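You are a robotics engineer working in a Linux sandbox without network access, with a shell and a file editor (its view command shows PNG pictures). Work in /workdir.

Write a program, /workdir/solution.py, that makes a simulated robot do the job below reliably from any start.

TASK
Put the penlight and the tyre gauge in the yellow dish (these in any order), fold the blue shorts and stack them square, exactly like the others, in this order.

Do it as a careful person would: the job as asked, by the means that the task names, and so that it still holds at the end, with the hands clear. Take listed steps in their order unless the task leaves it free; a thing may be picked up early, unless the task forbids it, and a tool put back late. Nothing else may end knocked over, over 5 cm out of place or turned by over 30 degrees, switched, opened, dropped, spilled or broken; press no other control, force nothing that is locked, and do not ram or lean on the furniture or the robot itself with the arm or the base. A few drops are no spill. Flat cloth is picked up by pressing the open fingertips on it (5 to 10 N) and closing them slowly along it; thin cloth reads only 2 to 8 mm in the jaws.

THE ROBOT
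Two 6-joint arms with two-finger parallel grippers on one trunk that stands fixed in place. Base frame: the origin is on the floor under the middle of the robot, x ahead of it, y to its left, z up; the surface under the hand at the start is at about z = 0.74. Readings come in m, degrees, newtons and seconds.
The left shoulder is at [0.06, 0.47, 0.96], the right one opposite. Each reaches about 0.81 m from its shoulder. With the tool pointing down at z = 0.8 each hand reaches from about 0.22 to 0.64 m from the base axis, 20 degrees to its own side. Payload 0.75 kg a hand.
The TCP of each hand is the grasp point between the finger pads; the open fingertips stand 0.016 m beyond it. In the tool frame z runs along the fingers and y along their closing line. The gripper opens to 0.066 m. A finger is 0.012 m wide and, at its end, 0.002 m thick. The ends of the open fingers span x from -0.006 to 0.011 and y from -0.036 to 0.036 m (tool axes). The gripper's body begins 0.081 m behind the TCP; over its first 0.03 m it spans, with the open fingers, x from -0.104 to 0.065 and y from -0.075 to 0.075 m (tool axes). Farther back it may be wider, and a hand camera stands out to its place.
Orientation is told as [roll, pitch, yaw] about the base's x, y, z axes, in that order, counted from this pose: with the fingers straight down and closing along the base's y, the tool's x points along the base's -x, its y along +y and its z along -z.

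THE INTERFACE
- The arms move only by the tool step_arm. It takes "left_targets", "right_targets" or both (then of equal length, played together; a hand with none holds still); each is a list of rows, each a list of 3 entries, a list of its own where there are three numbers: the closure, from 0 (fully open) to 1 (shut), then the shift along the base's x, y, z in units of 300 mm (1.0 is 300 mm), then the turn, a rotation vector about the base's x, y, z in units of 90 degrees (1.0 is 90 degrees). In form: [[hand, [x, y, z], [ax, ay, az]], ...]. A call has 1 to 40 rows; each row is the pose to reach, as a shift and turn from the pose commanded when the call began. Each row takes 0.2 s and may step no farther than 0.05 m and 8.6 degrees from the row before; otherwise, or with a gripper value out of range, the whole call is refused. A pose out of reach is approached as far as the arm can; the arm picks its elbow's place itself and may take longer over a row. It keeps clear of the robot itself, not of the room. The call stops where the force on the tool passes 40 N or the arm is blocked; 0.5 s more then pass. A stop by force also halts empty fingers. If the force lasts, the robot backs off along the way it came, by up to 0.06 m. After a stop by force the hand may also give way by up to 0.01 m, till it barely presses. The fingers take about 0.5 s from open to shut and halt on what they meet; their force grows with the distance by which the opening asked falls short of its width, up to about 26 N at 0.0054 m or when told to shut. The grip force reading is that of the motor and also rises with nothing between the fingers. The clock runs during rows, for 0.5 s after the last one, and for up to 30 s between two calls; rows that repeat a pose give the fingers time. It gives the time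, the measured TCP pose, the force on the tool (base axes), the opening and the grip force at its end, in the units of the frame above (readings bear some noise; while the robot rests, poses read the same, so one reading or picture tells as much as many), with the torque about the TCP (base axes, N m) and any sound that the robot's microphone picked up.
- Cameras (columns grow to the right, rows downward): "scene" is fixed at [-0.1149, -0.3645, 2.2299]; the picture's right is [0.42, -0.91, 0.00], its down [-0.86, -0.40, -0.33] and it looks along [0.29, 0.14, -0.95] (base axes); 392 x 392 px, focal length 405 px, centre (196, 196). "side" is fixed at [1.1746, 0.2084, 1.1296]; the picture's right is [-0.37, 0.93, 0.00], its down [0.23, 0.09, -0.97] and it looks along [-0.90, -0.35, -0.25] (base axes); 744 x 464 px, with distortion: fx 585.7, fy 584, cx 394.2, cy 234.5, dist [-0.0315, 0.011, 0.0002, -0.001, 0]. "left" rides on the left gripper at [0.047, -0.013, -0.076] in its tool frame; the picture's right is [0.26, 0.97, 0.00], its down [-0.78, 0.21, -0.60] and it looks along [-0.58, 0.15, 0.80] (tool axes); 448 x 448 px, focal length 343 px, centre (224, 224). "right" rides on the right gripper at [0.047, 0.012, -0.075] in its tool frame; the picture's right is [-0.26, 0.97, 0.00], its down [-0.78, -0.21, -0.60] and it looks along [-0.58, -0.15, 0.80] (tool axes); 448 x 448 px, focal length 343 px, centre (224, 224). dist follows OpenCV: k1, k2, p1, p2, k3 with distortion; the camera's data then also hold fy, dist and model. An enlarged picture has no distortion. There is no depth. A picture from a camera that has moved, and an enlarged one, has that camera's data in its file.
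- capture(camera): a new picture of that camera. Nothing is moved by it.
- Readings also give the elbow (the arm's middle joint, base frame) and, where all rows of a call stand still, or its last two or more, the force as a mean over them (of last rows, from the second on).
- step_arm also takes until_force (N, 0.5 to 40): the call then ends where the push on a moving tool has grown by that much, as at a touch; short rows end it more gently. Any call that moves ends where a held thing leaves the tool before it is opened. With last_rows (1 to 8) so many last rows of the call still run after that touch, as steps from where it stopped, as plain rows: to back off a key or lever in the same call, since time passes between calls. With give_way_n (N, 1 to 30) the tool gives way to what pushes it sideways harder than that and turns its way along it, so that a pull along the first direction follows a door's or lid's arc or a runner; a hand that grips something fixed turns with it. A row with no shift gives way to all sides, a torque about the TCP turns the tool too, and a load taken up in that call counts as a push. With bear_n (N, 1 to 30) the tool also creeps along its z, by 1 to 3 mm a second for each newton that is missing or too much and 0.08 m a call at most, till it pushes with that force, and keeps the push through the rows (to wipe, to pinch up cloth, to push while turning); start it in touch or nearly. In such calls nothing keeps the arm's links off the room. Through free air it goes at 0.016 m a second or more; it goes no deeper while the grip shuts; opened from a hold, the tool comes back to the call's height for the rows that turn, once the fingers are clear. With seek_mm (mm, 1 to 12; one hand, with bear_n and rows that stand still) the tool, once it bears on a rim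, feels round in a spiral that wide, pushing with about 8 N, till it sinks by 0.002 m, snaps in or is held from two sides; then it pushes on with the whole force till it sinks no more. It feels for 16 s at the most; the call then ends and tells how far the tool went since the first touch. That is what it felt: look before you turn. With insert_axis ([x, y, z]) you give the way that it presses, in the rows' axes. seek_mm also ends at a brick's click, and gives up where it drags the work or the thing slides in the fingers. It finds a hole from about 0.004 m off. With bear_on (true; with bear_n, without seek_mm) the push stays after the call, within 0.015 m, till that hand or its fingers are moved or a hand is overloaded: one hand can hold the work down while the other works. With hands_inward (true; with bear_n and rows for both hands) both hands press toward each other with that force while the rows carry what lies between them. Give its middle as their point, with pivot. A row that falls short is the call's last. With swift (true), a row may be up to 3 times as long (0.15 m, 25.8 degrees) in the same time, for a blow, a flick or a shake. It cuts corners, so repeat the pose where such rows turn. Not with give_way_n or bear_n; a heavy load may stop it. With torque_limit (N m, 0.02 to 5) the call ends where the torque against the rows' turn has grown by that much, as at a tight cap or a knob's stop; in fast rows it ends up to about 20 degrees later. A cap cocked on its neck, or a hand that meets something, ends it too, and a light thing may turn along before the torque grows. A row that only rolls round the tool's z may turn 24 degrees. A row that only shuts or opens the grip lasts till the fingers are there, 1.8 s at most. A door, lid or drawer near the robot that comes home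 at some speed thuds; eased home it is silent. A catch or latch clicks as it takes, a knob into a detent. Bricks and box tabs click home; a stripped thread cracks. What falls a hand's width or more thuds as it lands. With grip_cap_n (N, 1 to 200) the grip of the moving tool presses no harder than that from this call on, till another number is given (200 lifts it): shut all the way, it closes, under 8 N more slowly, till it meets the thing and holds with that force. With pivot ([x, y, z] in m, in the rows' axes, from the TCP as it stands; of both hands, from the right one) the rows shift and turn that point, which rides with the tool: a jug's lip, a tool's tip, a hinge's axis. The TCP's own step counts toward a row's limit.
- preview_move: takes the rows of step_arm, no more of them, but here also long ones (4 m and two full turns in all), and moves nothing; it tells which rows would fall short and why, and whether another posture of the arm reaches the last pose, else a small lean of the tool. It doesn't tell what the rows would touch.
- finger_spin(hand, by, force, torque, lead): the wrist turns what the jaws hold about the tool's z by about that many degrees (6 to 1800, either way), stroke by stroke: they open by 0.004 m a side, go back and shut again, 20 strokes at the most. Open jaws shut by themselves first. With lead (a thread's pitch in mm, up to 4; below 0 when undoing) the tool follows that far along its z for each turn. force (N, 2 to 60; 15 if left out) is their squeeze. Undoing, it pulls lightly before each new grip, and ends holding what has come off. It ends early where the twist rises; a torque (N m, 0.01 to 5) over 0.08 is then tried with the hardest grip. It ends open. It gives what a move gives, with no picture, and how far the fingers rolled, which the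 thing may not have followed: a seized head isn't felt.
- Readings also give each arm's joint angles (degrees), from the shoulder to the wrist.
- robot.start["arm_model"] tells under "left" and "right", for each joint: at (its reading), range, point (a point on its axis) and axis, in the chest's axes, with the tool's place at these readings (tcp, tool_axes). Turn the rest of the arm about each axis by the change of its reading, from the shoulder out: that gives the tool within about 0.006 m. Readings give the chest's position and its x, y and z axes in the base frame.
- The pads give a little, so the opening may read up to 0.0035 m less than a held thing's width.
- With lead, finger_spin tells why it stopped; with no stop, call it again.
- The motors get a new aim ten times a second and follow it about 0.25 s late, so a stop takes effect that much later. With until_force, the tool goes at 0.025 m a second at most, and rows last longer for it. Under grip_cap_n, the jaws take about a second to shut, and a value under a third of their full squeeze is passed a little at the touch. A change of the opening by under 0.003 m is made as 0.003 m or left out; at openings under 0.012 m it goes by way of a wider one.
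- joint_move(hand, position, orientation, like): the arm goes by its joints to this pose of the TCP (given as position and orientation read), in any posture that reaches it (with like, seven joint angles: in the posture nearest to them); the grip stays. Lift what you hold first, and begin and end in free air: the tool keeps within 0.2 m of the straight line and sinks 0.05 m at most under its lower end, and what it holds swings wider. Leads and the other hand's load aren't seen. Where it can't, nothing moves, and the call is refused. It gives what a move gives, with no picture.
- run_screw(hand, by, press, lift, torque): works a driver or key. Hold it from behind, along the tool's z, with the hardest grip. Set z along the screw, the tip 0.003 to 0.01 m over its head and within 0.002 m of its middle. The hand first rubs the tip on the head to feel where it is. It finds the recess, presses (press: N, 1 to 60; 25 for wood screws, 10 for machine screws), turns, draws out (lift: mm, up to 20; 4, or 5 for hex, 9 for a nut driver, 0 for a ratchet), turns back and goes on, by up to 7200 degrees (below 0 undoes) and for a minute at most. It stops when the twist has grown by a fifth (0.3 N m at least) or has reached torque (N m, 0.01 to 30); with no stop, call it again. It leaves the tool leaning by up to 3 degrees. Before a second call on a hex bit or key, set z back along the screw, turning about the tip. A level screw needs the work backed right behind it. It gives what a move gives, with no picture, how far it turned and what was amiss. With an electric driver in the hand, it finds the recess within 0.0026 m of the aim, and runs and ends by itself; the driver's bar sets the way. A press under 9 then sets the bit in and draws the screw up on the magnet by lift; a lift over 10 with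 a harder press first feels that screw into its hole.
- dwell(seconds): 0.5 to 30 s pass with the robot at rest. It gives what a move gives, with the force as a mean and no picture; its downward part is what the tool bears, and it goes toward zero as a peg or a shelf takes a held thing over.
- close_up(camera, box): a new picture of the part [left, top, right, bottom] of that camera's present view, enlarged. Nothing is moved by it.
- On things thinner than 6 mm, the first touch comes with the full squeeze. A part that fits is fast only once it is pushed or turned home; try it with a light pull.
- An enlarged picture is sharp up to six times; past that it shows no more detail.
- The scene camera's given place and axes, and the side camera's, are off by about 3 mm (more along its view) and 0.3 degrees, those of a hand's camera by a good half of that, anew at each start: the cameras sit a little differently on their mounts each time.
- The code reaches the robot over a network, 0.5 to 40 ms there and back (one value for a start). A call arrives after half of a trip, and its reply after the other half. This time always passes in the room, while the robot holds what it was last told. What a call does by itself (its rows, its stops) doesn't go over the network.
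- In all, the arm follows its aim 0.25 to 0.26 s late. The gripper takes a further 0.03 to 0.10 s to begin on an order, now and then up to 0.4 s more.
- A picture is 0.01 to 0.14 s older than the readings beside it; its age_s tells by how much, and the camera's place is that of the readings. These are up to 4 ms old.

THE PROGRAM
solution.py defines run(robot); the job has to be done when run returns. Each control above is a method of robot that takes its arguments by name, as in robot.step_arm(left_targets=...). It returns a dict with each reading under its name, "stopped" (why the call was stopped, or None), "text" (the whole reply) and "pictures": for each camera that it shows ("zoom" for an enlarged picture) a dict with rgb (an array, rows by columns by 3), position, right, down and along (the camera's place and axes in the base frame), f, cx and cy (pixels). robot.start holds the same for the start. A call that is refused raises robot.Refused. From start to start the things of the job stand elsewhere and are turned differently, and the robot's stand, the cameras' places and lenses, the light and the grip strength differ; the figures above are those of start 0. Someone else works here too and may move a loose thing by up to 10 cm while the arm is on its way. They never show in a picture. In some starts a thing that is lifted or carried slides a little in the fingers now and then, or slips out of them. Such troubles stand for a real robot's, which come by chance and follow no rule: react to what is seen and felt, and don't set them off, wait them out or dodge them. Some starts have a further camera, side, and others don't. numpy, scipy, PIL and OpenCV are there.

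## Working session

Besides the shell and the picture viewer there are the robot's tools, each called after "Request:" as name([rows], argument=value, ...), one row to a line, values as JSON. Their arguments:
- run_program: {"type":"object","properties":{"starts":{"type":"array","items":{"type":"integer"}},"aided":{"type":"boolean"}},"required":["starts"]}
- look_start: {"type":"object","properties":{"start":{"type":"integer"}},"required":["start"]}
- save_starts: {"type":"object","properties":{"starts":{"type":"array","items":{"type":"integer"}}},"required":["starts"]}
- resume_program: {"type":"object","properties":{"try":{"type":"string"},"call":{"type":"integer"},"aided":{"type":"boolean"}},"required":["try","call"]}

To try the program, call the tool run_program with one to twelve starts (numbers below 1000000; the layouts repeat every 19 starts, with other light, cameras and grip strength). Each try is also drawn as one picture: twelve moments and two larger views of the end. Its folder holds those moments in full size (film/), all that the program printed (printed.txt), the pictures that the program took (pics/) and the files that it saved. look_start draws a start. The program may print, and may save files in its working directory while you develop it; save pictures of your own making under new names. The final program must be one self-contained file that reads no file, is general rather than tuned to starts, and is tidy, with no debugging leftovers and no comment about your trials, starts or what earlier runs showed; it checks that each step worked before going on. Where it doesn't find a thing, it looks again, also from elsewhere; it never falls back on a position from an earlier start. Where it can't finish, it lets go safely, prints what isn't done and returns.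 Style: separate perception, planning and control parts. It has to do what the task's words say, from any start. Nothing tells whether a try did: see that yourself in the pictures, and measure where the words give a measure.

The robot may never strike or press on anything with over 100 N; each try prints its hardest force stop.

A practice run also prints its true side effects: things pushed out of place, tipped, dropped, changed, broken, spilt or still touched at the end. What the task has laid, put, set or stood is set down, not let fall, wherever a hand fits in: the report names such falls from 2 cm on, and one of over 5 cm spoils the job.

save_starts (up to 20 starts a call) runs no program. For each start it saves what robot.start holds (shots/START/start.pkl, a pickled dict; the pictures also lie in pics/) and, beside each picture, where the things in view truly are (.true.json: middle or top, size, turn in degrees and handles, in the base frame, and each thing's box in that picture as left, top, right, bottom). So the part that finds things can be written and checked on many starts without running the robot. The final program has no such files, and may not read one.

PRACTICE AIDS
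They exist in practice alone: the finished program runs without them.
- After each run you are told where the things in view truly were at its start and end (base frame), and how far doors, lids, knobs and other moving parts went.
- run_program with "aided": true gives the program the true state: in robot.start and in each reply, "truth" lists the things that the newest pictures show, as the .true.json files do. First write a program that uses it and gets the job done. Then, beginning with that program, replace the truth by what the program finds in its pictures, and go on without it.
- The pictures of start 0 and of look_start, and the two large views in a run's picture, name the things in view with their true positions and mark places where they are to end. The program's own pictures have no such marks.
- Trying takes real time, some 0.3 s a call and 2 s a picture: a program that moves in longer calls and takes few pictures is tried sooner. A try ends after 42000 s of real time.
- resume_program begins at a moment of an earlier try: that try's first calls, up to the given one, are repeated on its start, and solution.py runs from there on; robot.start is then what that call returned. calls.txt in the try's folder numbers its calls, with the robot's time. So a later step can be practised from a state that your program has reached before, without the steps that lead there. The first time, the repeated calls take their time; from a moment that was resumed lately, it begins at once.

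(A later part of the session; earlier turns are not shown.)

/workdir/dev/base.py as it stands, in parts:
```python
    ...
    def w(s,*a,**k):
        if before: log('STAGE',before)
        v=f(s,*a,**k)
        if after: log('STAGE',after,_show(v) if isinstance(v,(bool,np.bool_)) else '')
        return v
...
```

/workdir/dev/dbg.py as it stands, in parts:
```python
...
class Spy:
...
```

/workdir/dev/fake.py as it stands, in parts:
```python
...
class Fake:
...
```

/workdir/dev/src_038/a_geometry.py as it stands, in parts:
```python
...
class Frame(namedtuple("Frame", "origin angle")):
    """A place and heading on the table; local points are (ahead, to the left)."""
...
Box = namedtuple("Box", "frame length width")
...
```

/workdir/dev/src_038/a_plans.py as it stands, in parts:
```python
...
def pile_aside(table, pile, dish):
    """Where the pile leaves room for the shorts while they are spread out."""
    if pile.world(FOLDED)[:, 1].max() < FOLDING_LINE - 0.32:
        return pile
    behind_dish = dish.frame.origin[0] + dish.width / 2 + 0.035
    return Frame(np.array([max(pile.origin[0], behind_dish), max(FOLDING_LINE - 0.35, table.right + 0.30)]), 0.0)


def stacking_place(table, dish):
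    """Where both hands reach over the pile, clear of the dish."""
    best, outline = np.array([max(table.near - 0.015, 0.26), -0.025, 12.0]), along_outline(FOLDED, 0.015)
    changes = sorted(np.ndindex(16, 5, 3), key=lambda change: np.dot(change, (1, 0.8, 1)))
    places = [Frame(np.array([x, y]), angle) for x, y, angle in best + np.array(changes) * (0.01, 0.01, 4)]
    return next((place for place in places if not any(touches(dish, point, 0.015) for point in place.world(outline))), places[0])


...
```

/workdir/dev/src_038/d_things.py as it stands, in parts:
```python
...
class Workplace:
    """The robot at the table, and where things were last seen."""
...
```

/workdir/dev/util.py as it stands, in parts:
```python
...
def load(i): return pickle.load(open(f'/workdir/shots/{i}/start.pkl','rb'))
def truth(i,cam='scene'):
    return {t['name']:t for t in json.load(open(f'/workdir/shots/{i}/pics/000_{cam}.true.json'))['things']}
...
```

```bash
cd /workdir && cat src/b_qcloth.py; cat dev/t_pk.py; ls runs 2>/dev/null | tail -30; ls
```

```text
Tip = namedtuple("Tip", "point inward sharpness")


def inward_at(view, cloth, point, radius):
    return unit(view.points[cloth & view.within(point, radius)].mean(axis=0) - point)


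def cloth_tips(view, cloth, bare, radius=0.022):
    """Corners of the cloth's silhouette that stand out over bare ground."""
    size = int(radius / view.cell)
    disk = cv2.getStructuringElement(cv2.MORPH_ELLIPSE, (2 * size + 1,) * 2).astype(np.float32)
    cloth = view.grown(view.grown(cloth, -0.003), 0.003)
    share = cv2.filter2D((bare & ~cloth).astype(np.float32), -1, disk / disk.sum())
    share *= cloth & ~ndimage.binary_erosion(cloth)
    peaks = (share > 0.53) & (share < 0.8) & (share == ndimage.maximum_filter(share, 2 * size))
    return [Tip(point, inward_at(view, cloth, point, radius), sharpness)
            for point, sharpness in zip(view.points[peaks], share[peaks])]


def tip_near(view, point, radius=0.03):
    """The cloth's corner close to where it is expected, or None."""
    cloth = view.coloured("blue")
    tips = cloth_tips(view, cloth, view.seen, 0.016)
    tips = [tip for tip in tips if distance(tip.point, point) < radius]
    return max(tips, key=lambda tip: tip.sharpness - 4 * distance(tip.point, point), default=None)


def outermost_tip(tips, expected):
    """Of the corners close to a frame's origin, a sharp one that lies farthest back, or None."""
    def cost(tip):
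        return expected.local(tip.point)[0] + 3 * max(distance(tip.point, expected.origin) - 0.045, 0) - 0.15 * tip.sharpness

    return min((tip for tip in tips if distance(tip.point, expected.origin) < 0.12), key=cost, default=None)


def farthest_tip(view, cloth, way):
    """The end of the cloth's silhouette in a direction, at a corner if there is one close by; None if there is no cloth."""
    cloth = view.grown(largest_patch(view.grown(cloth, -0.003)), 0.003)
    end = max(view.points[cloth], key=lambda point: point @ way, default=None)
    if end is None:
        return None
    tips = [tip for tip in cloth_tips(view, cloth, view.seen, 0.028) if distance(tip.point, end) < 0.045]
    return max(tips, key=lambda tip: tip.sharpness, default=Tip(end, inward_at(view, cloth, end, 0.025), 0.5))


def trails_broadly(view, cloth):
    """Whether the cloth's near end is as broad as only the waist can be."""
    ahead, aside = np.moveaxis(TRAIL.local(view.points), -1, 0)
    cloth = view.grown(cloth & (np.abs(aside) < 0.24), -0.004)
    end = ahead[cloth].min()
    return end < 0.445 and view.area(cloth & (np.abs(ahead - end - 0.06) < 0.02)) > 0.24 * 0.04


def trailing_corner(view, cloth, front):
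    """The corner that trails farthest behind the hands, or None."""
    def lead(tip):
        ahead, aside = TRAIL.local(tip.point)
        return ahead - 0.35 * abs(aside)

    tips = [tip for tip in cloth_tips(view, cloth, view.seen) if tip.point[0] > front and -0.27 < tip.point[1] < 0.39]
    return min((tip for tip in tips if lead(tip) < 0.43), key=lead, default=None)


def waistband_ends(view, cloth):
    """Two sharp corners on the far side, one for each hand, with a straight edge of a waistband's length between; or None."""
    tips = [tip for tip in cloth_tips(view, cloth, view.seen) if tip.sharpness > 0.6 and tip.point[0] > 0.47]
    pairs = [{"left": left, "right": right} for left, right in itertools.permutations(tips, 2)
             if 0.3 < distance(left.point, right.point) < 0.41 and left.point[1] - right.point[1] > 0.25]
    for pair in sorted(pairs, key=lambda pair: -sum(tip.point[0] + 0.3 * tip.sharpness for tip in pair.values())):
        ends = {hand: tip.point for hand, tip in pair.items()}
        inside, outside = (view.sample(cloth, frame_between(ends).world(np.linspace((ahead, -0.13), (ahead, 0.13))))
                           for ahead in (-0.03, 0.04))
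        if inside.all() and not outside.any():
            return ends
    return None


def run_end(view, mask, start, way, longest):
    """How far a patch goes on from a point in it."""
    steps = np.arange(0, longest, view.cell)
    inside = view.sample(mask, start + steps[:, None] * way)
    return longest if inside.all() else steps[np.argmin(inside)]


def inner_hem_corners(view, cloth, guess):
    """The corners of the right and left leg beside the gap between them, or None."""
    brightness = view.channels[2]
    size = int(0.014 / view.cell) | 1
    cloth = cloth & (brightness > 0.68 * ndimage.grey_closing(brightness, (size, size)))
    cloth = view.grown(view.grown(cloth, -0.003), 0.003)
    local = guess.local(view.points)
    across = cv2.morphologyEx(cloth.astype(np.uint8), cv2.MORPH_CLOSE, np.ones((int(0.13 / view.cell) | 1, 1), np.uint8),
                              borderType=cv2.BORDER_CONSTANT, borderValue=0) > 0
    gap = across & ~cloth & view.seen & (np.abs(local) < (0.14, 0.1)).all(axis=-1)
    labels, count = ndimage.label(ndimage.binary_dilation(gap))
    patches = [gap & (labels == label) for label in range(1, count + 1)]
    gap = max(patches, key=lambda patch: np.ptp(local[patch][:, 0]), default=None)
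    if gap is None or np.ptp(local[gap][:, 0]) < 0.015:
        return None
    points = local[gap]
    end = points[:, 0].max()
    mouth = points[np.abs(points[:, 0] - max(end - 0.018, points[:, 0].min())) < 0.004]
    corners = []
    for side, edge in ((1, mouth[:, 1].max()), (-1, mouth[:, 1].min())):
        start = guess.world((mouth[0, 0], edge + side * 0.013))
        corners.append(guess.world((mouth[0, 0] + run_end(view, cloth, start, direction(guess.angle), 0.06), edge)))
    return np.array(corners)


def refind_hem_corners(view, expected, play):
    """The inner corners of the right and left leg that best explain a hand's view, close to where they are expected."""
    evidence = (view.coloured("blue") - 1.5 * (view.seen & (view.warmth() > 0.04) & (view.channels[0] > 45))) * view.cell ** 2
    pulls = [0.002 * np.linalg.norm(view.points - corner, axis=-1) for corner in expected]
    corners = expected
    for margin in (play, 0.03):
        window = ((view.points > corners.min(axis=0) - margin) & (view.points < corners.max(axis=0) + (0.03, margin))).all(axis=-1)
        to_right = np.cumsum(np.cumsum((evidence * window)[:, ::-1], axis=1)[:, ::-1], axis=0)
        right, left = to_right - pulls[0], to_right[-1] - to_right - pulls[1]
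        both = right.max(axis=1)[:, None] + left.max(axis=1) - np.tri(len(left), k=-1)
        rows = np.unravel_index(np.argmax(both), both.shape)
        corners = np.array([view.points[row, np.argmax(score[row])] for row, score in zip(rows, (right, left))])
    return corners


def edge_point(view, mask, frame, start, angle, longest=0.3):
    """Where a patch ends on the way from a point of a frame along one of its headings."""
    start, way = frame.world(start), direction(frame.angle + angle)
    return start + way * run_end(view, mask, start, way, longest)


def fit_garment(view, mask, outline, angles, hidden=None):
    """Fits an outline to a patch of cloth, trying it at several headings."""
    centre = view.points[mask].mean(axis=0)
    middle = along_outline(outline).mean(axis=0)
    return fit_outline(view, mask, outline, [Frame(Frame(centre, angle).world(-middle), angle) for angle in angles], hidden)


def measure_strip(view, cloth):
    """The frame of the halved shorts, from the waist end of their fold, and how well they match their outline."""
    frame, misfit = fit_garment(view, cloth, HALVED, (-90,))
    first, last = (edge_point(view, cloth, frame, (along, 0.12), -90) for along in (0.04, 0.23))
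    frame = Frame(first, heading(last - first))
    waist = frame.local(edge_point(view, cloth, frame, (0.06, 0.09), 180))[0]
    return Frame(frame.world((waist, 0)), frame.angle), misfit


def strip_edge(view, cloth, strip, along, side):
    """How far from the strip's fold its outer edge (side 1) or its inner edge (side -1) lies."""
    return strip.local(edge_point(view, cloth, strip, (along, 0.13), 90 * side))[1]


def measure_pack(view, cloth, hidden, angle):
    """The tightest rectangle round the twice folded shorts, and how well they match their outline."""
    points, boxes = view.points[view.grown(view.grown(cloth, -0.004), 0.004)], []
    for frame in (Frame(np.zeros(2), angle + turn) for turn in np.arange(-7, 7.1, 0.5)):
        local = frame.local(points)
        low, high = local.min(axis=0), local.max(axis=0)
        boxes.append(Box(Frame(frame.world((low + high) / 2), frame.angle), *(high - low)))
    return min(boxes, key=lambda box: box.length + box.width), fit_garment(view, cloth, FOLDED, (angle,), hidden)[1]


def measure_overhang(view, frame, box):
    """How far the pile and all that lies on it stand out of a box in its frame: behind and to the right, ahead and to the left."""
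    cloth = view.grown(largest_patch(view.grown(view.coloured("blue"), -0.004)), 0.004)
    local = box.frame.local(frame.local(view.points[view.top_face(cloth, PILE_TOP - TABLE - 0.01)]))
    return np.array([-local.min(axis=0), local.max(axis=0)]) - (box.length / 2, box.width / 2)
import glob,re,sys,numpy as np
NEAR={**{i:.185 for i in (1,3,5,6,9,11,18)},**{i:.235 for i in (0,12,14,16,17)},**{i:.285 for i in (4,7,10,15)},**{i:.335 for i in (2,8,13)}}
R=[]
for d in sorted(glob.glob('/workdir/runs/03[0-9]*')+glob.glob('/workdir/runs/04*')):
    try: L=open(d+'/log.txt').read().split('\n')
    except: continue
    s=int(d.split('start')[1]); st=cf=sp=lay=None
    for i,l in enumerate(L):
        if 'measure_strip' in l: st=l.split('strip')[1]
        if '= cross_fold' in l: cf=l.split('fold')[1]
        if '= span 0.26 ' in l: sp=l.split()[-1]
        if 'lay<fold_across' in l: lay=re.findall(r' o([\d.]+) g\d+ y(-?\d+)',l)
        if 'measure_pack' in l: R.append((NEAR[s%19],d[-12:].replace('_start',':'),st,cf,sp,lay,l.split('])')[-1].split(']')[-1]))
for r in sorted(R): print(*r)
036_start216
036_start217
036_start218
036_start221
036_start222
036_start227
037_start228
037_start230
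037_start232
037_start234
037_start236
037_start238
037_start239
037_start241
037_start242
037_start243
037_start245
037_start246
038_start247
038_start248
038_start249
038_start251
038_start252
038_start254
038_start255
038_start256
038_start259
038_start260
038_start263
038_start265
__pycache__
dev
old
pics
runs
shots
solution.py
src
start0
view
```

```bash
cd /workdir && python3 dev/t_pk.py | cut -c1-230; cat dev/base.py
```

```text
0.185 031:119  (F([0.316 0.234] -117.8), 0.011)  (0.266, 0.039) None None  -3.4) 0.321x0.382), 0.013)
0.185 031:123  (F([0.229 0.188] -88.3), 0.012)  (0.265, 0.050) None None  1.4) 0.315x0.306), 0.013)
0.185 032:134  (F([0.259 0.213] -91.4), 0.005)  (0.259, 0.050) None [('0.0051', '-88'), ('0.0053', '-87')]  17.9) 0.275x0.314), 0.007)
0.185 032:138  (F([0.261 0.221] -94.7), 0.004)  (0.260, 0.035) None [('0.0046', '-88'), ('0.0042', '-88')]  0.9) 0.276x0.312), 0.006)
0.185 032:142  (F([0.273 0.225] -96.7), 0.003)  (0.261, 0.015) None [('0.0045', '-88'), ('0.0073', '-88')]  1.2) 0.287x0.298), 0.008)
0.185 032:144  (F([0.257 0.242] -94.1), 0.004)  (0.258, 0.074) None [('0.0043', '-93'), ('0.0062', '-88')]  9.7) 0.277x0.290), 0.008)
0.185 033:155  (F([0.263 0.242] -94.0), 0.004)  (0.259, 0.050) 0.215 [('0.0043', '-89'), ('0.0059', '-88')]  6.0) 0.294x0.293), 0.007)
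0.185 033:170  (F([0.283 0.244] -97.8), 0.005)  (0.261, 0.015) 0.215 [('0.0064', '-87'), ('0.0066', '-87')]  3.0) 0.264x0.313), 0.010)
0.185 034:189  (F([0.327 0.298] -109.5), 0.009)  (0.262, 0.000) 0.2 [('0.0058', '-87'), ('0.0065', '-82')]  3.5) 0.283x0.356), 0.017)
0.185 036:210  (F([0.268 0.259] -93.5), 0.004)  (0.257, 0.085) 0.2 [('0.0065', '-89'), ('0.0058', '-84')]  12.0) 0.256x0.298), 0.012)
0.185 036:212  (F([0.274 0.247] -100.9), 0.004)  (0.262, 0.003) 0.208 [('0.0055', '-89'), ('0.0065', '-89')]  6.5) 0.281x0.283), 0.007)
0.185 036:218  (F([0.256 0.245] -95.6), 0.007)  (0.258, 0.068) 0.198 [('0.0047', '-98'), ('0.0059', '-88')]  9.5) 0.275x0.313), 0.012)
0.185 036:218  (F([0.256 0.245] -95.6), 0.007)  (0.258, 0.068) 0.212 [('0.0047', '-98'), ('0.0059', '-88')]  -2.0) 0.269x0.346), 0.017)
0.185 036:218  (F([0.304 0.27 ] -105.8), 0.008)  (0.259, 0.050) 0.211 [('0.0056', '-87'), ('0.0062', '-87')]  12.0) 0.306x0.325), 0.018)
0.185 036:227  (F([0.266 0.255] -95.0), 0.003)  (0.259, 0.050) 0.202 [('0.0067', '-88'), ('0.0067', '-88')]  4.0) 0.260x0.316), 0.009)
0.185 037:239  (F([0.264 0.251] -94.5), 0.008)  (0.257, 0.090) 0.182 [('0.0046', '-101'), ('0.0067', '-92')]  8.5) 0.282x0.289), 0.011)
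0.185 037:246  (F([0.274 0.204] -96.1), 0.007)  (0.257, 0.090) 0.2 [('0.0062', '-86'), ('0.006', '-85')]  12.0) 0.274x0.315), 0.008)
0.185 038:248  (F([0.268 0.243] -97.9), 0.007)  (0.262, 0.000) 0.219 [('0.0066', '-89'), ('0.0053', '-88')]  11.0) 0.270x0.309), 0.009)
0.185 038:252  (F([0.267 0.234] -95.8), 0.004)  (0.262, 0.003) 0.218 [('0.0061', '-89'), ('0.0054', '-89')]  2.0) 0.265x0.318), 0.010)
0.185 038:256  (F([0.267 0.25 ] -96.1), 0.004)  (0.259, 0.044) 0.206 [('0.0067', '-88'), ('0.007', '-88')]  5.0) 0.281x0.306), 0.007)
0.185 038:265  (F([0.265 0.248] -95.7), 0.004)  (0.257, 0.090) 0.201 [('0.0059', '-87'), ('0.0055', '-87')]  5.5) 0.270x0.324), 0.009)
0.235 031:114  (F([0.298 0.241] -98.9), 0.012)  (0.263, 0.085) None None  -7.9) 0.327x0.295), 0.010)
0.235 032:145  (F([0.27  0.227] -92.4), 0.003)  (0.257, 0.085) None [('0.0069', '-89'), ('0.006', '-88')]  3.1) 0.283x0.305), 0.006)
0.235 033:152  (F([0.256 0.23 ] -91.2), 0.003)  (0.258, 0.074) 0.211 [('0.0059', '-86'), ('0.007', '-86')]  0.0) 0.254x0.314), 0.007)
0.235 033:168  (F([0.273 0.216] -92.7), 0.005)  (0.257, 0.085) 0.192 [('0.0062', '-88'), ('0.0074', '-88')]  11.0) 0.281x0.294), 0.008)
0.235 034:171  (F([0.263 0.238] -94.3), 0.004)  (0.257, 0.090) 0.203 [('0.0054', '-88'), ('0.0077', '-87')]  6.0) 0.266x0.300), 0.009)
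0.235 034:171  (F([0.287 0.283] -101.0), 0.005)  (0.262, 0.000) 0.223 [('0.0061', '-89'), ('0.0075', '-84')]  3.0) 0.255x0.301), 0.008)
0.235 034:183  (F([0.274 0.224] -97.1), 0.003)  (0.258, 0.068) 0.213 [('0.0053', '-88'), ('0.0059', '-88')]  1.5) 0.296x0.298), 0.008)
0.235 035:202  (F([0.27  0.254] -94.1), 0.007)  (0.257, 0.090) 0.195 [('0.007', '-95'), ('0.0083', '-94')]  7.5) 0.295x0.281), 0.010)
0.235 035:207  (F([0.263 0.249] -95.8), 0.006)  (0.257, 0.090) 0.19 [('0.0066', '-103'), ('0.0059', '-87')]  5.5) 0.258x0.306), 0.008)
0.235 036:221  (F([0.271 0.247] -98.1), 0.003)  (0.259, 0.050) 0.21 [('0.0063', '-88'), ('0.0076', '-88')]  0.0) 0.276x0.318), 0.009)
0.235 037:228  (F([0.264 0.245] -91.4), 0.004)  (0.257, 0.090) 0.202 [('0.0077', '-89'), ('0.0072', '-88')]  7.0) 0.261x0.307), 0.009)
0.235 037:242  (F([0.264 0.219] -92.0), 0.003)  (0.257, 0.090) 0.208 [('0.0072', '-87'), ('0.0039', '-87')]  2.0) 0.314x0.343), 0.013)
0.235 037:242  (F([0.271 0.234] -97.0), 0.004)  (0.259, 0.050) 0.209 [('0.0063', '-87'), ('0.0063', '-87')]  5.5) 0.285x0.311), 0.007)
0.235 037:245  (F([0.251 0.207] -94.9), 0.006)  (0.260, 0.027) 0.212 [('0.0076', '-88'), ('0.0039', '-87')]  0.0) 0.290x0.349), 0.009)
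0.235 037:245  (F([0.258 0.225] -96.8), 0.006)  (0.261, 0.009) 0.216 [('0.0059', '-87'), ('0.007', '-87')]  3.5) 0.272x0.307), 0.006)
0.235 038:259  (F([0.273 0.23 ] -94.3), 0.003)  (0.257, 0.090) 0.2 [('0.0061', '-89'), ('0.0072', '-89')]  2.5) 0.266x0.297), 0.004)
0.235 038:263  (F([0.264 0.228] -90.9), 0.004)  (0.257, 0.090) 0.203 [('0.0057', '-88'), ('0.0071', '-88')]  6.5) 0.275x0.316), 0.009)
0.285 032:140  (F([0.3   0.225] -90.6), 0.004)  (0.257, 0.079) None [('0.0058', '-88'), ('0.0065', '-82')]  11.0) 0.281x0.315), 0.007)
0.285 032:140  (F([0.3   0.225] -90.6), 0.004)  (0.257, 0.079) None [('0.0058', '-88'), ('0.0065', '-82')]  6.7) 0.263x0.329), 0.017)
0.285 033:156  (F([0.292 0.248] -92.9), 0.006)  (0.257, 0.085) 0.18 [('0.0042', '-87'), ('0.007', '-82')]  7.0) 0.257x0.275), 0.016)
0.285 033:162  (F([0.298 0.24 ] -93.9), 0.003)  (0.257, 0.085) 0.198 [('0.0036', '-87'), ('0.0061', '-81')]  0.0) 0.249x0.342), 0.016)
0.285 033:167  (F([0.295 0.235] -92.0), 0.005)  (0.257, 0.079) 0.199 [('0.0065', '-89'), ('0.0059', '-82')]  7.0) 0.265x0.312), 0.011)
0.285 033:167  (F([0.295 0.235] -92.0), 0.005)  (0.257, 0.079) 0.214 [('0.0065', '-89'), ('0.0059', '-82')]  -2.0) 0.245x0.312), 0.016)
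0.285 034:178  (F([0.312 0.219] -92.7), 0.005)  (0.257, 0.090) 0.192 [('0.0077', '-89'), ('0.0082', '-88')]  7.0) 0.257x0.298), 0.010)
0.285 034:186  (F([0.305 0.269] -99.1), 0.009)  (0.261, 0.019) 0.205 [('0.005', '-90'), ('0.0058', '-79')]  4.5) 0.288x0.317), 0.010)
0.285 035:197  (F([0.308 0.256] -99.9), 0.008)  (0.259, 0.058) 0.2 [('0.0083', '-90'), ('0.0069', '-90')]  7.5) 0.280x0.319), 0.014)
0.285 035:205  (F([0.318 0.266] -100.8), 0.008)  (0.261, 0.019) 0.219 [('0.0042', '-89'), ('0.0068', '-78')]  3.5) 0.281x0.333), 0.010)
0.285 036:213  (F([0.306 0.259] -95.5), 0.006)  (0.260, 0.038) 0.21 [('0.0061', '-88'), ('0.0067', '-73')]  5.0) 0.265x0.349), 0.012)
0.285 036:216  (F([0.317 0.229] -97.4), 0.004)  (0.257, 0.088) 0.219 [('0.0078', '-88'), ('0.0065', '-87')]  4.5) 0.280x0.310), 0.006)
0.285 037:238  (F([0.321 0.25 ] -96.3), 0.004)  (0.258, 0.072) 0.211 [('0.0058', '-89'), ('0.0072', '-78')]  9.5) 0.264x0.287), 0.010)
0.285 037:238  (F([0.322 0.238] -95.9), 0.006)  (0.257, 0.090) 0.189 [('0.0061', '-87'), ('0.009', '-81')]  6.0) 0.264x0.303), 0.006)
0.285 037:243  (F([0.322 0.232] -96.7), 0.006)  (0.260, 0.032) 0.206 [('0.0069', '-88'), ('0.0061', '-87')]  0.0) 0.272x0.333), 0.012)
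0.285 037:243  (F([0.324 0.231] -97.6), 0.005)  (0.257, 0.090) 0.192 [('0.0054', '-89'), ('0.006', '-87')]  7.0) 0.274x0.307), 0.010)
0.285 038:251  (F([0.32  0.249] -94.2), 0.005)  (0.257, 0.085) 0.185 [('0.0058', '-88'), ('0.0065', '-73')]  0.0) 0.252x0.325), 0.012)
0.285 038:254  (F([0.323 0.22 ] -91.8), 0.005)  (0.257, 0.090) 0.206 [('0.0058', '-87'), ('0.006', '-83')]  10.0) 0.293x0.304), 0.007)
0.335 033:154  (F([0.343 0.214] -97.8), 0.011)  (0.257, 0.085) 0.187 [('0.0053', '-94'), ('0.0092', '-92')]  12.0) 0.302x0.305), 0.013)
0.335 033:160  (F([0.339 0.223] -90.9), 0.004)  (0.257, 0.085) 0.183 [('0.006', '-88'), ('0.0068', '-73')]  11.5) 0.276x0.257), 0.012)
0.335 034:179  (F([0.353 0.244] -90.4), 0.004)  (0.257, 0.090) 0.205 [('0.0064', '-89'), ('0.0046', '-65')]  0.0) 0.251x0.318), 0.014)
0.335 036:222  (F([0.344 0.239] -94.9), 0.005)  (0.257, 0.090) 0.222 [('0.0041', '-87'), ('0.0062', '-71')]  12.0) 0.271x0.291), 0.010)
0.335 037:236  (F([0.358 0.242] -92.6), 0.006)  (0.257, 0.090) 0.197 [('0.0066', '-87'), ('0.0064', '-68')]  0.0) 0.261x0.333), 0.010)
0.335 038:249  (F([0.353 0.234] -93.5), 0.006)  (0.257, 0.090) 0.198 [('0.0042', '-93'), ('0.0062', '-73')]  12.0) 0.288x0.284), 0.010)
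0.335 038:255  (F([0.36  0.254] -95.4), 0.004)  (0.258, 0.073) 0.205 [('0.0066', '-88'), ('0.0068', '-64')]  10.0) 0.287x0.284), 0.009)
spy_on('tip_near','inner_hem_corners','refind_hem_corners','measure_strip','cross_fold','measure_pack','measure_overhang','outermost_tip','likeness','plan_drag','plan_push','stacking_place','farthest_tip','waistband_ends','trails_broadly','trailing_corner')
def mark(cls,name,before=None,after=None):
    f=getattr(cls,name)
    def w(s,*a,**k):
        if before: log('STAGE',before)
        v=f(s,*a,**k)
        if after: log('STAGE',after,_show(v) if isinstance(v,(bool,np.bool_)) else '')
        return v
    setattr(cls,name,w)
mark(Job,'fold_and_stack','room'); mark(Spreader,'take_waistband','corner','hung'); mark(Spreader,'take_corner_from_table','retake','retaken'); mark(Spreader,'take_lowest_corner','tail'); mark(Spreader,'draw_out','trail'); mark(Spreader,'draw_in','drawin'); mark(Spreader,'take_waist_ends','ends','ended')
mark(Folder,'lay_flat','lay'); mark(Folder,'take_centre_line','flat','line')
mark(Folder,'halve',None,'halved'); mark(Folder,'check_pack','packed'); mark(Folder,'lay_on_pile','fetched','stacked'); mark(Job,'return_pile','push','pushed')
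mark(Spreader,'take_off_pile','off'); mark(Folder,'lay_again','back','stacked'); mark(Spreader,'put_down','down'); mark(Job,'check_dish','end')
_att=Job.attempt
def attempt(s,step):
    def st():
        try: step()
        except (ValueError,IndexError):
            import traceback; log(traceback.format_exc()); raise
    v=_att(s,st)
    if v: log('SETBACK',v)
    return v
Job.attempt=attempt
_lo=Folder.correction
def lo(s,pack):
    v=_lo(s,pack); log('   = correction',_show(v))
    if 'side' in s.arms.robot.start['pictures']: s.arms.robot.capture(camera='side')
    return v
Folder.correction=lo
_lp=Workplace.look_at_pile
def lp(s,*a):
    v=_lp(s,*a); log('   = pile',_show(v)); return v
Workplace.look_at_pile=lp
_st=Hands.stretch
def stretch(s,longest,pull=7.5):
    v=_st(s,longest,pull); log('   = span',longest,round(v,3))
    if longest in (0.395,): s.arms.robot.capture(camera='scene')
    return v
Hands.stretch=stretch
main=run
CAP=8000
_pl=Arms._play
def pl(s,*a):
    if time.time()-T0>CAP: raise KeyError('dev cap')
    return _pl(s,*a)
Arms._play=pl
_stack=Job.stack
def stack(s,x):
    _stack(s,x); log('STAGE square')
Job.stack=stack
```

```bash
cd /workdir && ls shots | head -50; python3 - <<'E'
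import json,glob
for s in range(19):
    fs=glob.glob(f'/workdir/shots/{s}/**/*scene*.true.json',recursive=True)
    if not fs: continue
    t=json.load(open(fs[0]))
    if s==2: print(json.dumps(t)[:2500])
E
grep -h -m1 "Table(" runs/03[78]*/log.txt | head; cat dev/ft26.py | head -80
```

```text
0
1
10
11
12
13
14
15
16
17
18
2
3
4
5
6
7
8
9
{"time_s": 0.0, "things": [{"name": "penlight", "centre": [0.461, 0.478, 0.751], "size": [0.08, 0.025, 0.022], "yaw": 80.0, "tilt": 0, "foot_top_z": [0.74, 0.762], "box": [251, 94, 265, 113]}, {"name": "yellow dish inside", "top": [0.42, -0.37, 0.744], "size": [0.134, 0.084], "yaw": -90.0}, {"name": "tyre gauge", "centre": [0.399, 0.481, 0.749], "size": [0.077, 0.026, 0.018], "yaw": -108.0, "tilt": 0, "foot_top_z": [0.74, 0.758], "box": [236, 90, 250, 107]}, {"name": "blue shorts", "centre": [0.644, 0.415, 0.777], "corners": [[0.54, 0.473, 0.745], [0.567, 0.325, 0.777], [0.792, 0.374, 0.746], [0.77, 0.493, 0.747]], "top_z": 0.859, "own_corners": [[0.632, 0.37, 0.745], [0.762, 0.375, 0.745], [0.764, 0.48, 0.75], [0.617, 0.51, 0.746]], "lies_open": 0.18, "neck": [0.72, 0.434, 0.745], "box": [273, 104, 340, 156]}, {"name": "grey laundry tray", "centre": [0.665, 0.421, 0.762], "size": [0.3, 0.23, 0.045], "yaw": -2.0, "tilt": 0, "foot_top_z": [0.74, 0.785], "box": [260, 90, 356, 169]}]}
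exec(open('/workdir/dev/fake.py').read())
import pickle; PILES=pickle.load(open('/workdir/dev/piles.pkl','rb'))
TR={2:(.665,.421,-2),4:(.6,.48,8),8:(.64,.48,0),13:(.645,.47,-6)}
for i in (map(int,sys.argv[1:]) if sys.argv[1:] else range(19)):
    f=Fake(i); r=Spy(f); log('=====',i); T=truth(i); w=Workplace(r); dish=Box(Frame(np.array(T['yellow dish inside']['top'][:2]),90.),.15,.104)
    t=T.get('grey laundry tray'); t=(*t['centre'][:2],t['yaw']) if t else TR[i]; tray=Box(Frame(np.array(t[:2]),t[2]),.3,.23); g=tray_aside(w.table,tray)
    w.tray=home=tray; w.pile=Frame(*PILES[i]); a=w.arms; Td=Tidier(w); w.look_for=lambda n:dish
    def las(*x,**k): a.park(); return None,None
    w.look_at_shorts=las
    seq=iter([tray,tray._replace(frame=g)]); w.look_at_tray=lambda:next(seq); tray=tray._replace(frame=g)
    def lp(goal=None): a.park(); w.pile=goal or w.pile; return w.pile
    w.look_at_pile=lp; tip_near=lambda v,p,r=0:Tip(p,None,1); line=FOLDING_LINE; pa=pile_aside(w.table,w.pile,dish); E=[]; times={}
    def go(name,fn):
        log('STAGE',name); t0=f.t
        try: return fn()
        except Exception as ex:
            import traceback; E.append(name+':'+repr(ex)+str([l.name for l in traceback.extract_tb(ex.__traceback__)][2:5]))
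        finally: times[name]=round(f.t-t0)
    def things():
        nb=Box(Frame(np.array([.5,.3]),0),.07,.02); rel=relay_place(w.table,home,nb); w.cameras.held_patch=lambda *x:np.random.rand(9,9)>.5*(i%2)
        hh=w.hands.holds_thing; w.hands.holds_thing=lambda h:True
        w.hands.hover({'left':Pinch(at((.35,.3),TABLE),30,.052,45)}); Td.set_down('left',rel); a.park(); w.hands.hover({'right':Pinch(at(rel.origin,TABLE),rel.angle+90,.052,45)})
        assert picking_hand(Box(rel,.07,.02))=='right'; assert Td.carry_to_dish('penlight',dish.frame); times['relay']=rel.origin.round(2); w.hands.holds_thing=hh; a.park()
    go('things',things)
    go('room',lambda:(Td.slide_tray(g),Td.slide_pile(pa,0.03))); F=Folder(w); SP=Spreader(w)
    class V:
        def coloured(s,c): return None
    w.cameras.hand_view=lambda *x,**k:V()
    def corner():
        p=at(tray.frame.world((-0.04,0.085)),0.747); w.hands.hover({'left':Pinch(p,t[2]+90,0.045,10)},height=0.05); assert w.hands.snatch('left',p)
    go('corner',corner)
    SP.second_corner=lambda:Tip(a.position('left')[:2]+(0.115,-0.075),direction(160),1)
    spans={0.395:iter([0.36,0.335,0.335,0.335,0.335]),0.6:iter([0.47,0.61,0.61,0.61,0.61,.61,.61,.61])}
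    def stretch(l,p=0):
        v=next(spans[l]) if l in spans else {0.45:0.41,0.26:0.205}.get(l)
        if v:
            ap=unit(a.position('left')-a.position('right')); d=(v-w.hands.span())/2; a.shift({h:d*SIDE[h]*ap for h in HANDS})
        return v
    w.hands.stretch=stretch
    SP.take_first_corner=lambda:None
    w.beside_pile=lambda v:True; w.on_table=lambda v:True
    ys=iter([None,0.2,0.05,0.05,0.05,0.0,None,None,None,0.0,-0.05,0.1,None,None,0.05,-0.1,0.0,0,0,0,0,0,0,0,0,0,0,0,0])
    SH=itertools.cycle([.6,.6,.6,.6,.7])
    def ft(v,c,way):
        y=next(ys); return None if y is None else Tip(np.array([max(0.36,F.near+0.1),-way[1]*y]),-np.array(way),next(SH))
    farthest_tip=ft; sd=1 if i%2 else -1
    E1={h:np.array([(0.6,0.64,0.68)[i%3]+0.02*SIDE[h]*sd,0.02*sd+0.02+0.18*SIDE[h]]) for h in HANDS}
    TB=iter([False,True]*9); trails_broadly=lambda *x:next(TB); trailing_corner=lambda *x:Tip(np.array([F.front+0.12,0.2*sd]),unit((0.7,-0.7*sd)),.7); waistband_ends=lambda *x:E1
    class TV: points=np.array([[[0.2 if i%3 else 0.45,0]]])
    def lat(): a.park(); return TV(),np.array([[True]])
    SP.look_at_trail=lat
    go('spread',SP.take_waistband)
    gaps=iter([None,.1,.1,.1,.08,.08,.06,.04,.01,.01,.01,.01,.01,.01,.01,.01,.01,.01])
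    def ih(v,c,g):
        x=next(gaps)
        return x and np.array([(max(F.near+.03,.29)+.02*(i%4),line-x/2),(max(F.near+.03,.29)+.02*(i%4)+.02*(i%3-1),line+x/2)])
    inner_hem_corners=refind_hem_corners=ih
    waist=go('flat',F.lay_flat)
    edge_point=lambda v,c,fr,*x:fr.world((0.005,0))
    def retake(tag):
        e=w.loose_corner; keep=dict(a.aim),dict(f.c),dict(f.r),a.readings
        class VV: seen=None
        def las3(*x,**k): a.park(); return VV(),None
        w.look_at_shorts=las3; globals()['cloth_tips']=lambda *x:[Tip(e.origin,direction(e.angle+(-45 if tag=='flat' else 45)),.7)]; globals()['tip_near']=lambda v,p,r=0:Tip(p,None,1)
        def fn():
            SP.take_corner_from_table(e); ok=w.hands.holds_cloth('left'); y=yaw_of(a.aim['left'].axes); times[tag+'yaw']=round(wrapped(y-e.angle)); assert ok or touches(w.tray,e.origin,.01)
            if ok: SP.raise_clear('left')
        go('retake '+tag,fn); a.aim,f.c,f.r,a.readings=keep; w.look_at_shorts=las; w.loose_corner=e
    retake('flat')
    go('halve',lambda:F.halve(waist)); retake('strip')
    x0=np.clip(F.near+0.047,0.275,0.372)-0.03
    measure_strip=lambda v,c:(Frame(np.array([x0,0.235]),-90.),0.); strip_edge=lambda v,c,s,al,side:0. if side<0 else 0.245+0.1*(al-0.16)
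    def cp(aside,hold):
        a.park(); fr=Frame(aside.world((0.105,-0.02)),aside.angle); return Box(fr,.28,.305),hold[:2]+(-0.012,0)
    F.check_pack=cp; S=stacking_place(w.table,dish)
    go('across',F.fold_across); x=go('aside',lambda:F.set_aside(S)); retake('pack'); go('fetch',lambda:Td.slide_pile(S,0.02))
    if os.environ.get('OFF'): o=eval(os.environ['OFF']); m=w.pile.world(PILE_MIDDLE)+o[:2]; w.pile=Frame(Frame(m,w.pile.angle+o[2]).world(-PILE_MIDDLE),w.pile.angle+o[2])
    if x: H=go('stack',lambda:F.lay_on_pile(*x))
    a.park(); H=go('back',lambda:F.lay_again(H,np.array([-0.012,0.012]))); a.park(); H=go('back',lambda:F.lay_again(H,np.array([0.012,-0.012]))); a.park()
    def nf(): a.park(); raise Setback('x')
```

```bash
cd /workdir && cat > dev/t_far.py <<'E'
exec(open('/workdir/dev/fake.py').read())
import pickle; PILES=pickle.load(open('/workdir/dev/piles.pkl','rb'))
for i in range(19):
    f=Fake(i); r=Spy(f); T=truth(i); w=Workplace(r); dish=Box(Frame(np.array(T['yellow dish inside']['top'][:2]),90.),.15,.104)
    p=Frame(*PILES[i]); pa=pile_aside(w.table,p,dish)
    sys.stderr.write(f"{i} {np.round(w.table,3)} dish {dish.frame.origin} pile {np.round(p.origin,3)} {p.angle:.0f} aside {np.round(pa.origin,3)} {pa is p} stack {stacking_place(w.table,dish)}\n")
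E
FK=/tmp/fk python3 dev/t_far.py 2>&1 >/dev/null | tail -20
```

```text
0 [ 0.237  0.472 -0.928  0.262] dish [ 0.32 -0.67] pile [ 0.528 -0.478] -4 aside [ 0.528 -0.478] True stack Frame(origin=array([ 0.26 , -0.025]), angle=np.float64(12.0))
1 [ 0.189  0.816 -0.604  0.26 ] dish [ 0.27 -0.32] pile [ 0.415 -0.099] -3 aside [ 0.415 -0.265] False stack Frame(origin=array([ 0.26 , -0.015]), angle=np.float64(20.0))
2 [ 0.333  0.772 -0.556  0.358] dish [ 0.42 -0.37] pile [ 0.543 -0.228] 0 aside [ 0.543 -0.256] False stack Frame(origin=array([ 0.318, -0.005]), angle=np.float64(12.0))
3 [ 0.177  0.604 -0.816  0.26 ] dish [ 0.27 -0.52] pile [ 0.402 -0.41 ] -3 aside [ 0.402 -0.41 ] True stack Frame(origin=array([ 0.26 , -0.025]), angle=np.float64(12.0))
4 [ 0.285  0.708 -0.72   0.31 ] dish [ 0.37 -0.42] pile [ 0.595 -0.28 ] -14 aside [ 0.595 -0.28 ] True stack Frame(origin=array([ 0.27 , -0.025]), angle=np.float64(12.0))
5 [ 0.181  0.716 -0.68   0.26 ] dish [ 0.27 -0.42] pile [ 0.317 -0.223] 24 aside [ 0.357 -0.265] False stack Frame(origin=array([ 0.26 , -0.025]), angle=np.float64(12.0))
6 [ 0.185  0.596 -0.82   0.26 ] dish [ 0.27 -0.52] pile [ 0.434 -0.384] 2 aside [ 0.434 -0.384] True stack Frame(origin=array([ 0.26 , -0.025]), angle=np.float64(12.0))
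7 [ 0.281  0.616 -0.816  0.306] dish [ 0.37 -0.52] pile [ 0.458 -0.387] -4 aside [ 0.458 -0.387] True stack Frame(origin=array([ 0.266, -0.025]), angle=np.float64(12.0))
8 [ 0.333  0.764 -0.66   0.358] dish [ 0.42 -0.37] pile [ 0.636 -0.205] -15 aside [ 0.636 -0.265] False stack Frame(origin=array([ 0.318, -0.005]), angle=np.float64(12.0))
9 [ 0.177  0.696 -0.72   0.26 ] dish [ 0.27 -0.42] pile [ 0.413 -0.144] -19 aside [ 0.413 -0.265] False stack Frame(origin=array([ 0.26 , -0.025]), angle=np.float64(12.0))
10 [ 0.285  0.608 -0.82   0.31 ] dish [ 0.37 -0.52] pile [ 0.467 -0.385] -1 aside [ 0.467 -0.385] True stack Frame(origin=array([ 0.27 , -0.025]), angle=np.float64(12.0))
11 [ 0.181  0.548 -0.86   0.26 ] dish [ 0.27 -0.57] pile [ 0.42  -0.356] -19 aside [ 0.42  -0.356] True stack Frame(origin=array([ 0.26 , -0.025]), angle=np.float64(12.0))
12 [ 0.233  0.66  -0.772  0.26 ] dish [ 0.32 -0.47] pile [ 0.445 -0.262] 6 aside [ 0.445 -0.265] False stack Frame(origin=array([ 0.26 , -0.025]), angle=np.float64(12.0))
13 [ 0.329  0.76  -0.66   0.354] dish [ 0.42 -0.37] pile [ 0.584 -0.11 ] -14 aside [ 0.584 -0.265] False stack Frame(origin=array([ 0.314, -0.005]), angle=np.float64(12.0))
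14 [ 0.233  0.564 -0.864  0.26 ] dish [ 0.32 -0.57] pile [ 0.409 -0.374] 4 aside [ 0.409 -0.374] True stack Frame(origin=array([ 0.26 , -0.025]), angle=np.float64(12.0))
15 [ 0.285  0.716 -0.712  0.31 ] dish [ 0.37 -0.42] pile [ 0.474 -0.293] 9 aside [ 0.474 -0.293] True stack Frame(origin=array([ 0.27 , -0.025]), angle=np.float64(12.0))
16 [ 0.249  0.66  -0.768  0.274] dish [ 0.32 -0.47] pile [ 0.398 -0.402] 11 aside [ 0.398 -0.402] True stack Frame(origin=array([ 0.26 , -0.025]), angle=np.float64(12.0))
17 [ 0.229  0.556 -0.812  0.26 ] dish [ 0.32 -0.57] pile [ 0.458 -0.309] -8 aside [ 0.458 -0.309] True stack Frame(origin=array([ 0.26 , -0.025]), angle=np.float64(12.0))
18 [ 0.185  0.504 -0.92   0.26 ] dish [ 0.27 -0.62] pile [ 0.534 -0.456] -19 aside [ 0.534 -0.456] True stack Frame(origin=array([ 0.26 , -0.025]), angle=np.float64(12.0))
```

```bash
cd /workdir && cat dev/t_att.py; cat dev/lg.sh; cat dev/t_seq.py
```

```text
# t_att.py RUNS : every folding attempt: flat, strip, pack, stack with numbers
src=open('/workdir/dev/stages.py').read().split("if __name__")[0]; exec(src)
ims=[]; S=int(sys.argv[2])
for d in runs(sys.argv[1]):
    L=open(d+'/log.txt').read().split('\n'); P=pics_of(d); row=None
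    rows=[]
    for q in P:
        if q['cam']!='zoom': continue
        if q['stage']=='flat' and 'inner_hem' in q['next']: rows.append([q,None,None])
        if q['stage']=='halved' and 'measure_strip' in q['next']: rows[-1][1]=q
        if q['stage']=='packed' and 'measure_pack' in q['next'] and rows[-1][2] is None: rows[-1][2]=q
    for r in rows:
        i0=L.index(r[0]['line']); seg=[]
        for l in L[i0+1:]:
            if l.startswith('STAGE corner') or l.startswith('STAGE halved'): break
            seg.append(l)
        m=re.search(r'cloth (\[\[.*\]\]) neck (\[[^\]]*\])',r[0]['line']); C=np.array(eval(m[1])); nk=np.array(eval(m[2]))
        pin=[re.search(r'l \[ *([-\d.]+) +([-\d.]+)',l).groups()+(re.search(r' o([\d.]+)',l)[1],) for l in seg if 'pinch<take_waist_middle' in l]
        hem=[re.search(r'r \[ *([-\d.]+) +([-\d.]+)',l).groups()+(re.search(r' o([\d.]+)',l)[1],) for l in seg if 'pinch<take_hems' in l]
        sp=[l.split()[-1] for l in seg if '= span 0.45' in l]
        print(d[-3:],r[0]['n'],'neck',nk[:2],'CDx',C[2:,0],'hems',r[0]['next'].split('corners')[1].strip(),'W',[(p[0],p[2]) for p in pin],'H',hem,'gaps',sum('close_gap<' in l and ' o0.0' in l for l in seg)//3,'span',sp,'|',r[1] and r[1]['next'][19:],'|',r[2] and r[2]['next'][38:])
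        if r[1] is None: continue
        for q,c,h in zip(r,[(0.5,0.085),(0.42,0.01),(0.39,0.19)],[0.32,0.29,0.22]):
            ims.append(show(TopView(pic(q['file']),c,h,TABLE+0.01,0.0015),size=S,txt=f"{d[-3:]} #{q['n']}") if q else np.zeros((S,S,3),np.uint8))
save(grid(ims,6),'a')
#!/bin/bash
# lg.sh RUN_startS from to [width]
awk -v a=$2 -v b=$3 '/^#[0-9]+/{n=substr($1,2)+0} n>=a&&n<=b' /workdir/runs/$1/log.txt | sed -E 's/\[[0-9.]+ rt[0-9]+\] //; s/([ \[-])0\./\1./g; s/ +/ /g; s/([oF])0\./\1./g' | cut -c1-${4:-200} | head -120
# t_seq.py size ncol RUN:from:to ... : all pictures between two calls
src=open('/workdir/dev/stages.py').read().split("if __name__")[0]; exec(src)
ims=[]; S=int(sys.argv[1])
for spec in sys.argv[3:]:
    r,lo,hi=spec.split(':')
    for d in runs(r):
        for q in pics_of(d):
            if not int(lo)<=q['n']<=int(hi): continue
            p=pic(q['file']); t=f"{d.split('start')[1]} {q['stage']} #{q['n']}"
            if q['cam'] in('zoom',):
                c=zoom_view(p); half=0.5*p['rgb'].shape[0]/p['f']*np.linalg.norm(p['position']-at(c.centre,TABLE))*1.15
                v=TopView(p,c.centre,half,TABLE+0.005,half/200); im=show(v,txt=t,size=S)
                m=re.search(r'cloth (\[\[.*\]\]) neck (\[[^\]]*\])',q['line'])
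                if m:
                    C=np.array(eval(m[1])); n=len(v.rgb); k=S/n
                    for c,name in zip(C,'ABCD'):
                        if c[2]>TABLE+0.08: continue
                        pp=tuple(int(round(k*(n-0.5-u))) for u in v.pixels(c)[::-1]); cv2.putText(im,name,(min(max(pp[0]-4,0),S-10),min(max(pp[1]+4,24),S-2)),0,0.45,(255,255,0),1)
                ims.append(im)
            else:
                i=cv2.resize(p['rgb'],(S,S),interpolation=cv2.INTER_AREA); i=np.clip(i*(245/max(np.percentile(i,98),120)),0,255).astype(np.uint8); cv2.putText(i,t,(2,12),0,0.42,(255,0,0),1); ims.append(i)
save(grid(ims,int(sys.argv[2])),'a')
```

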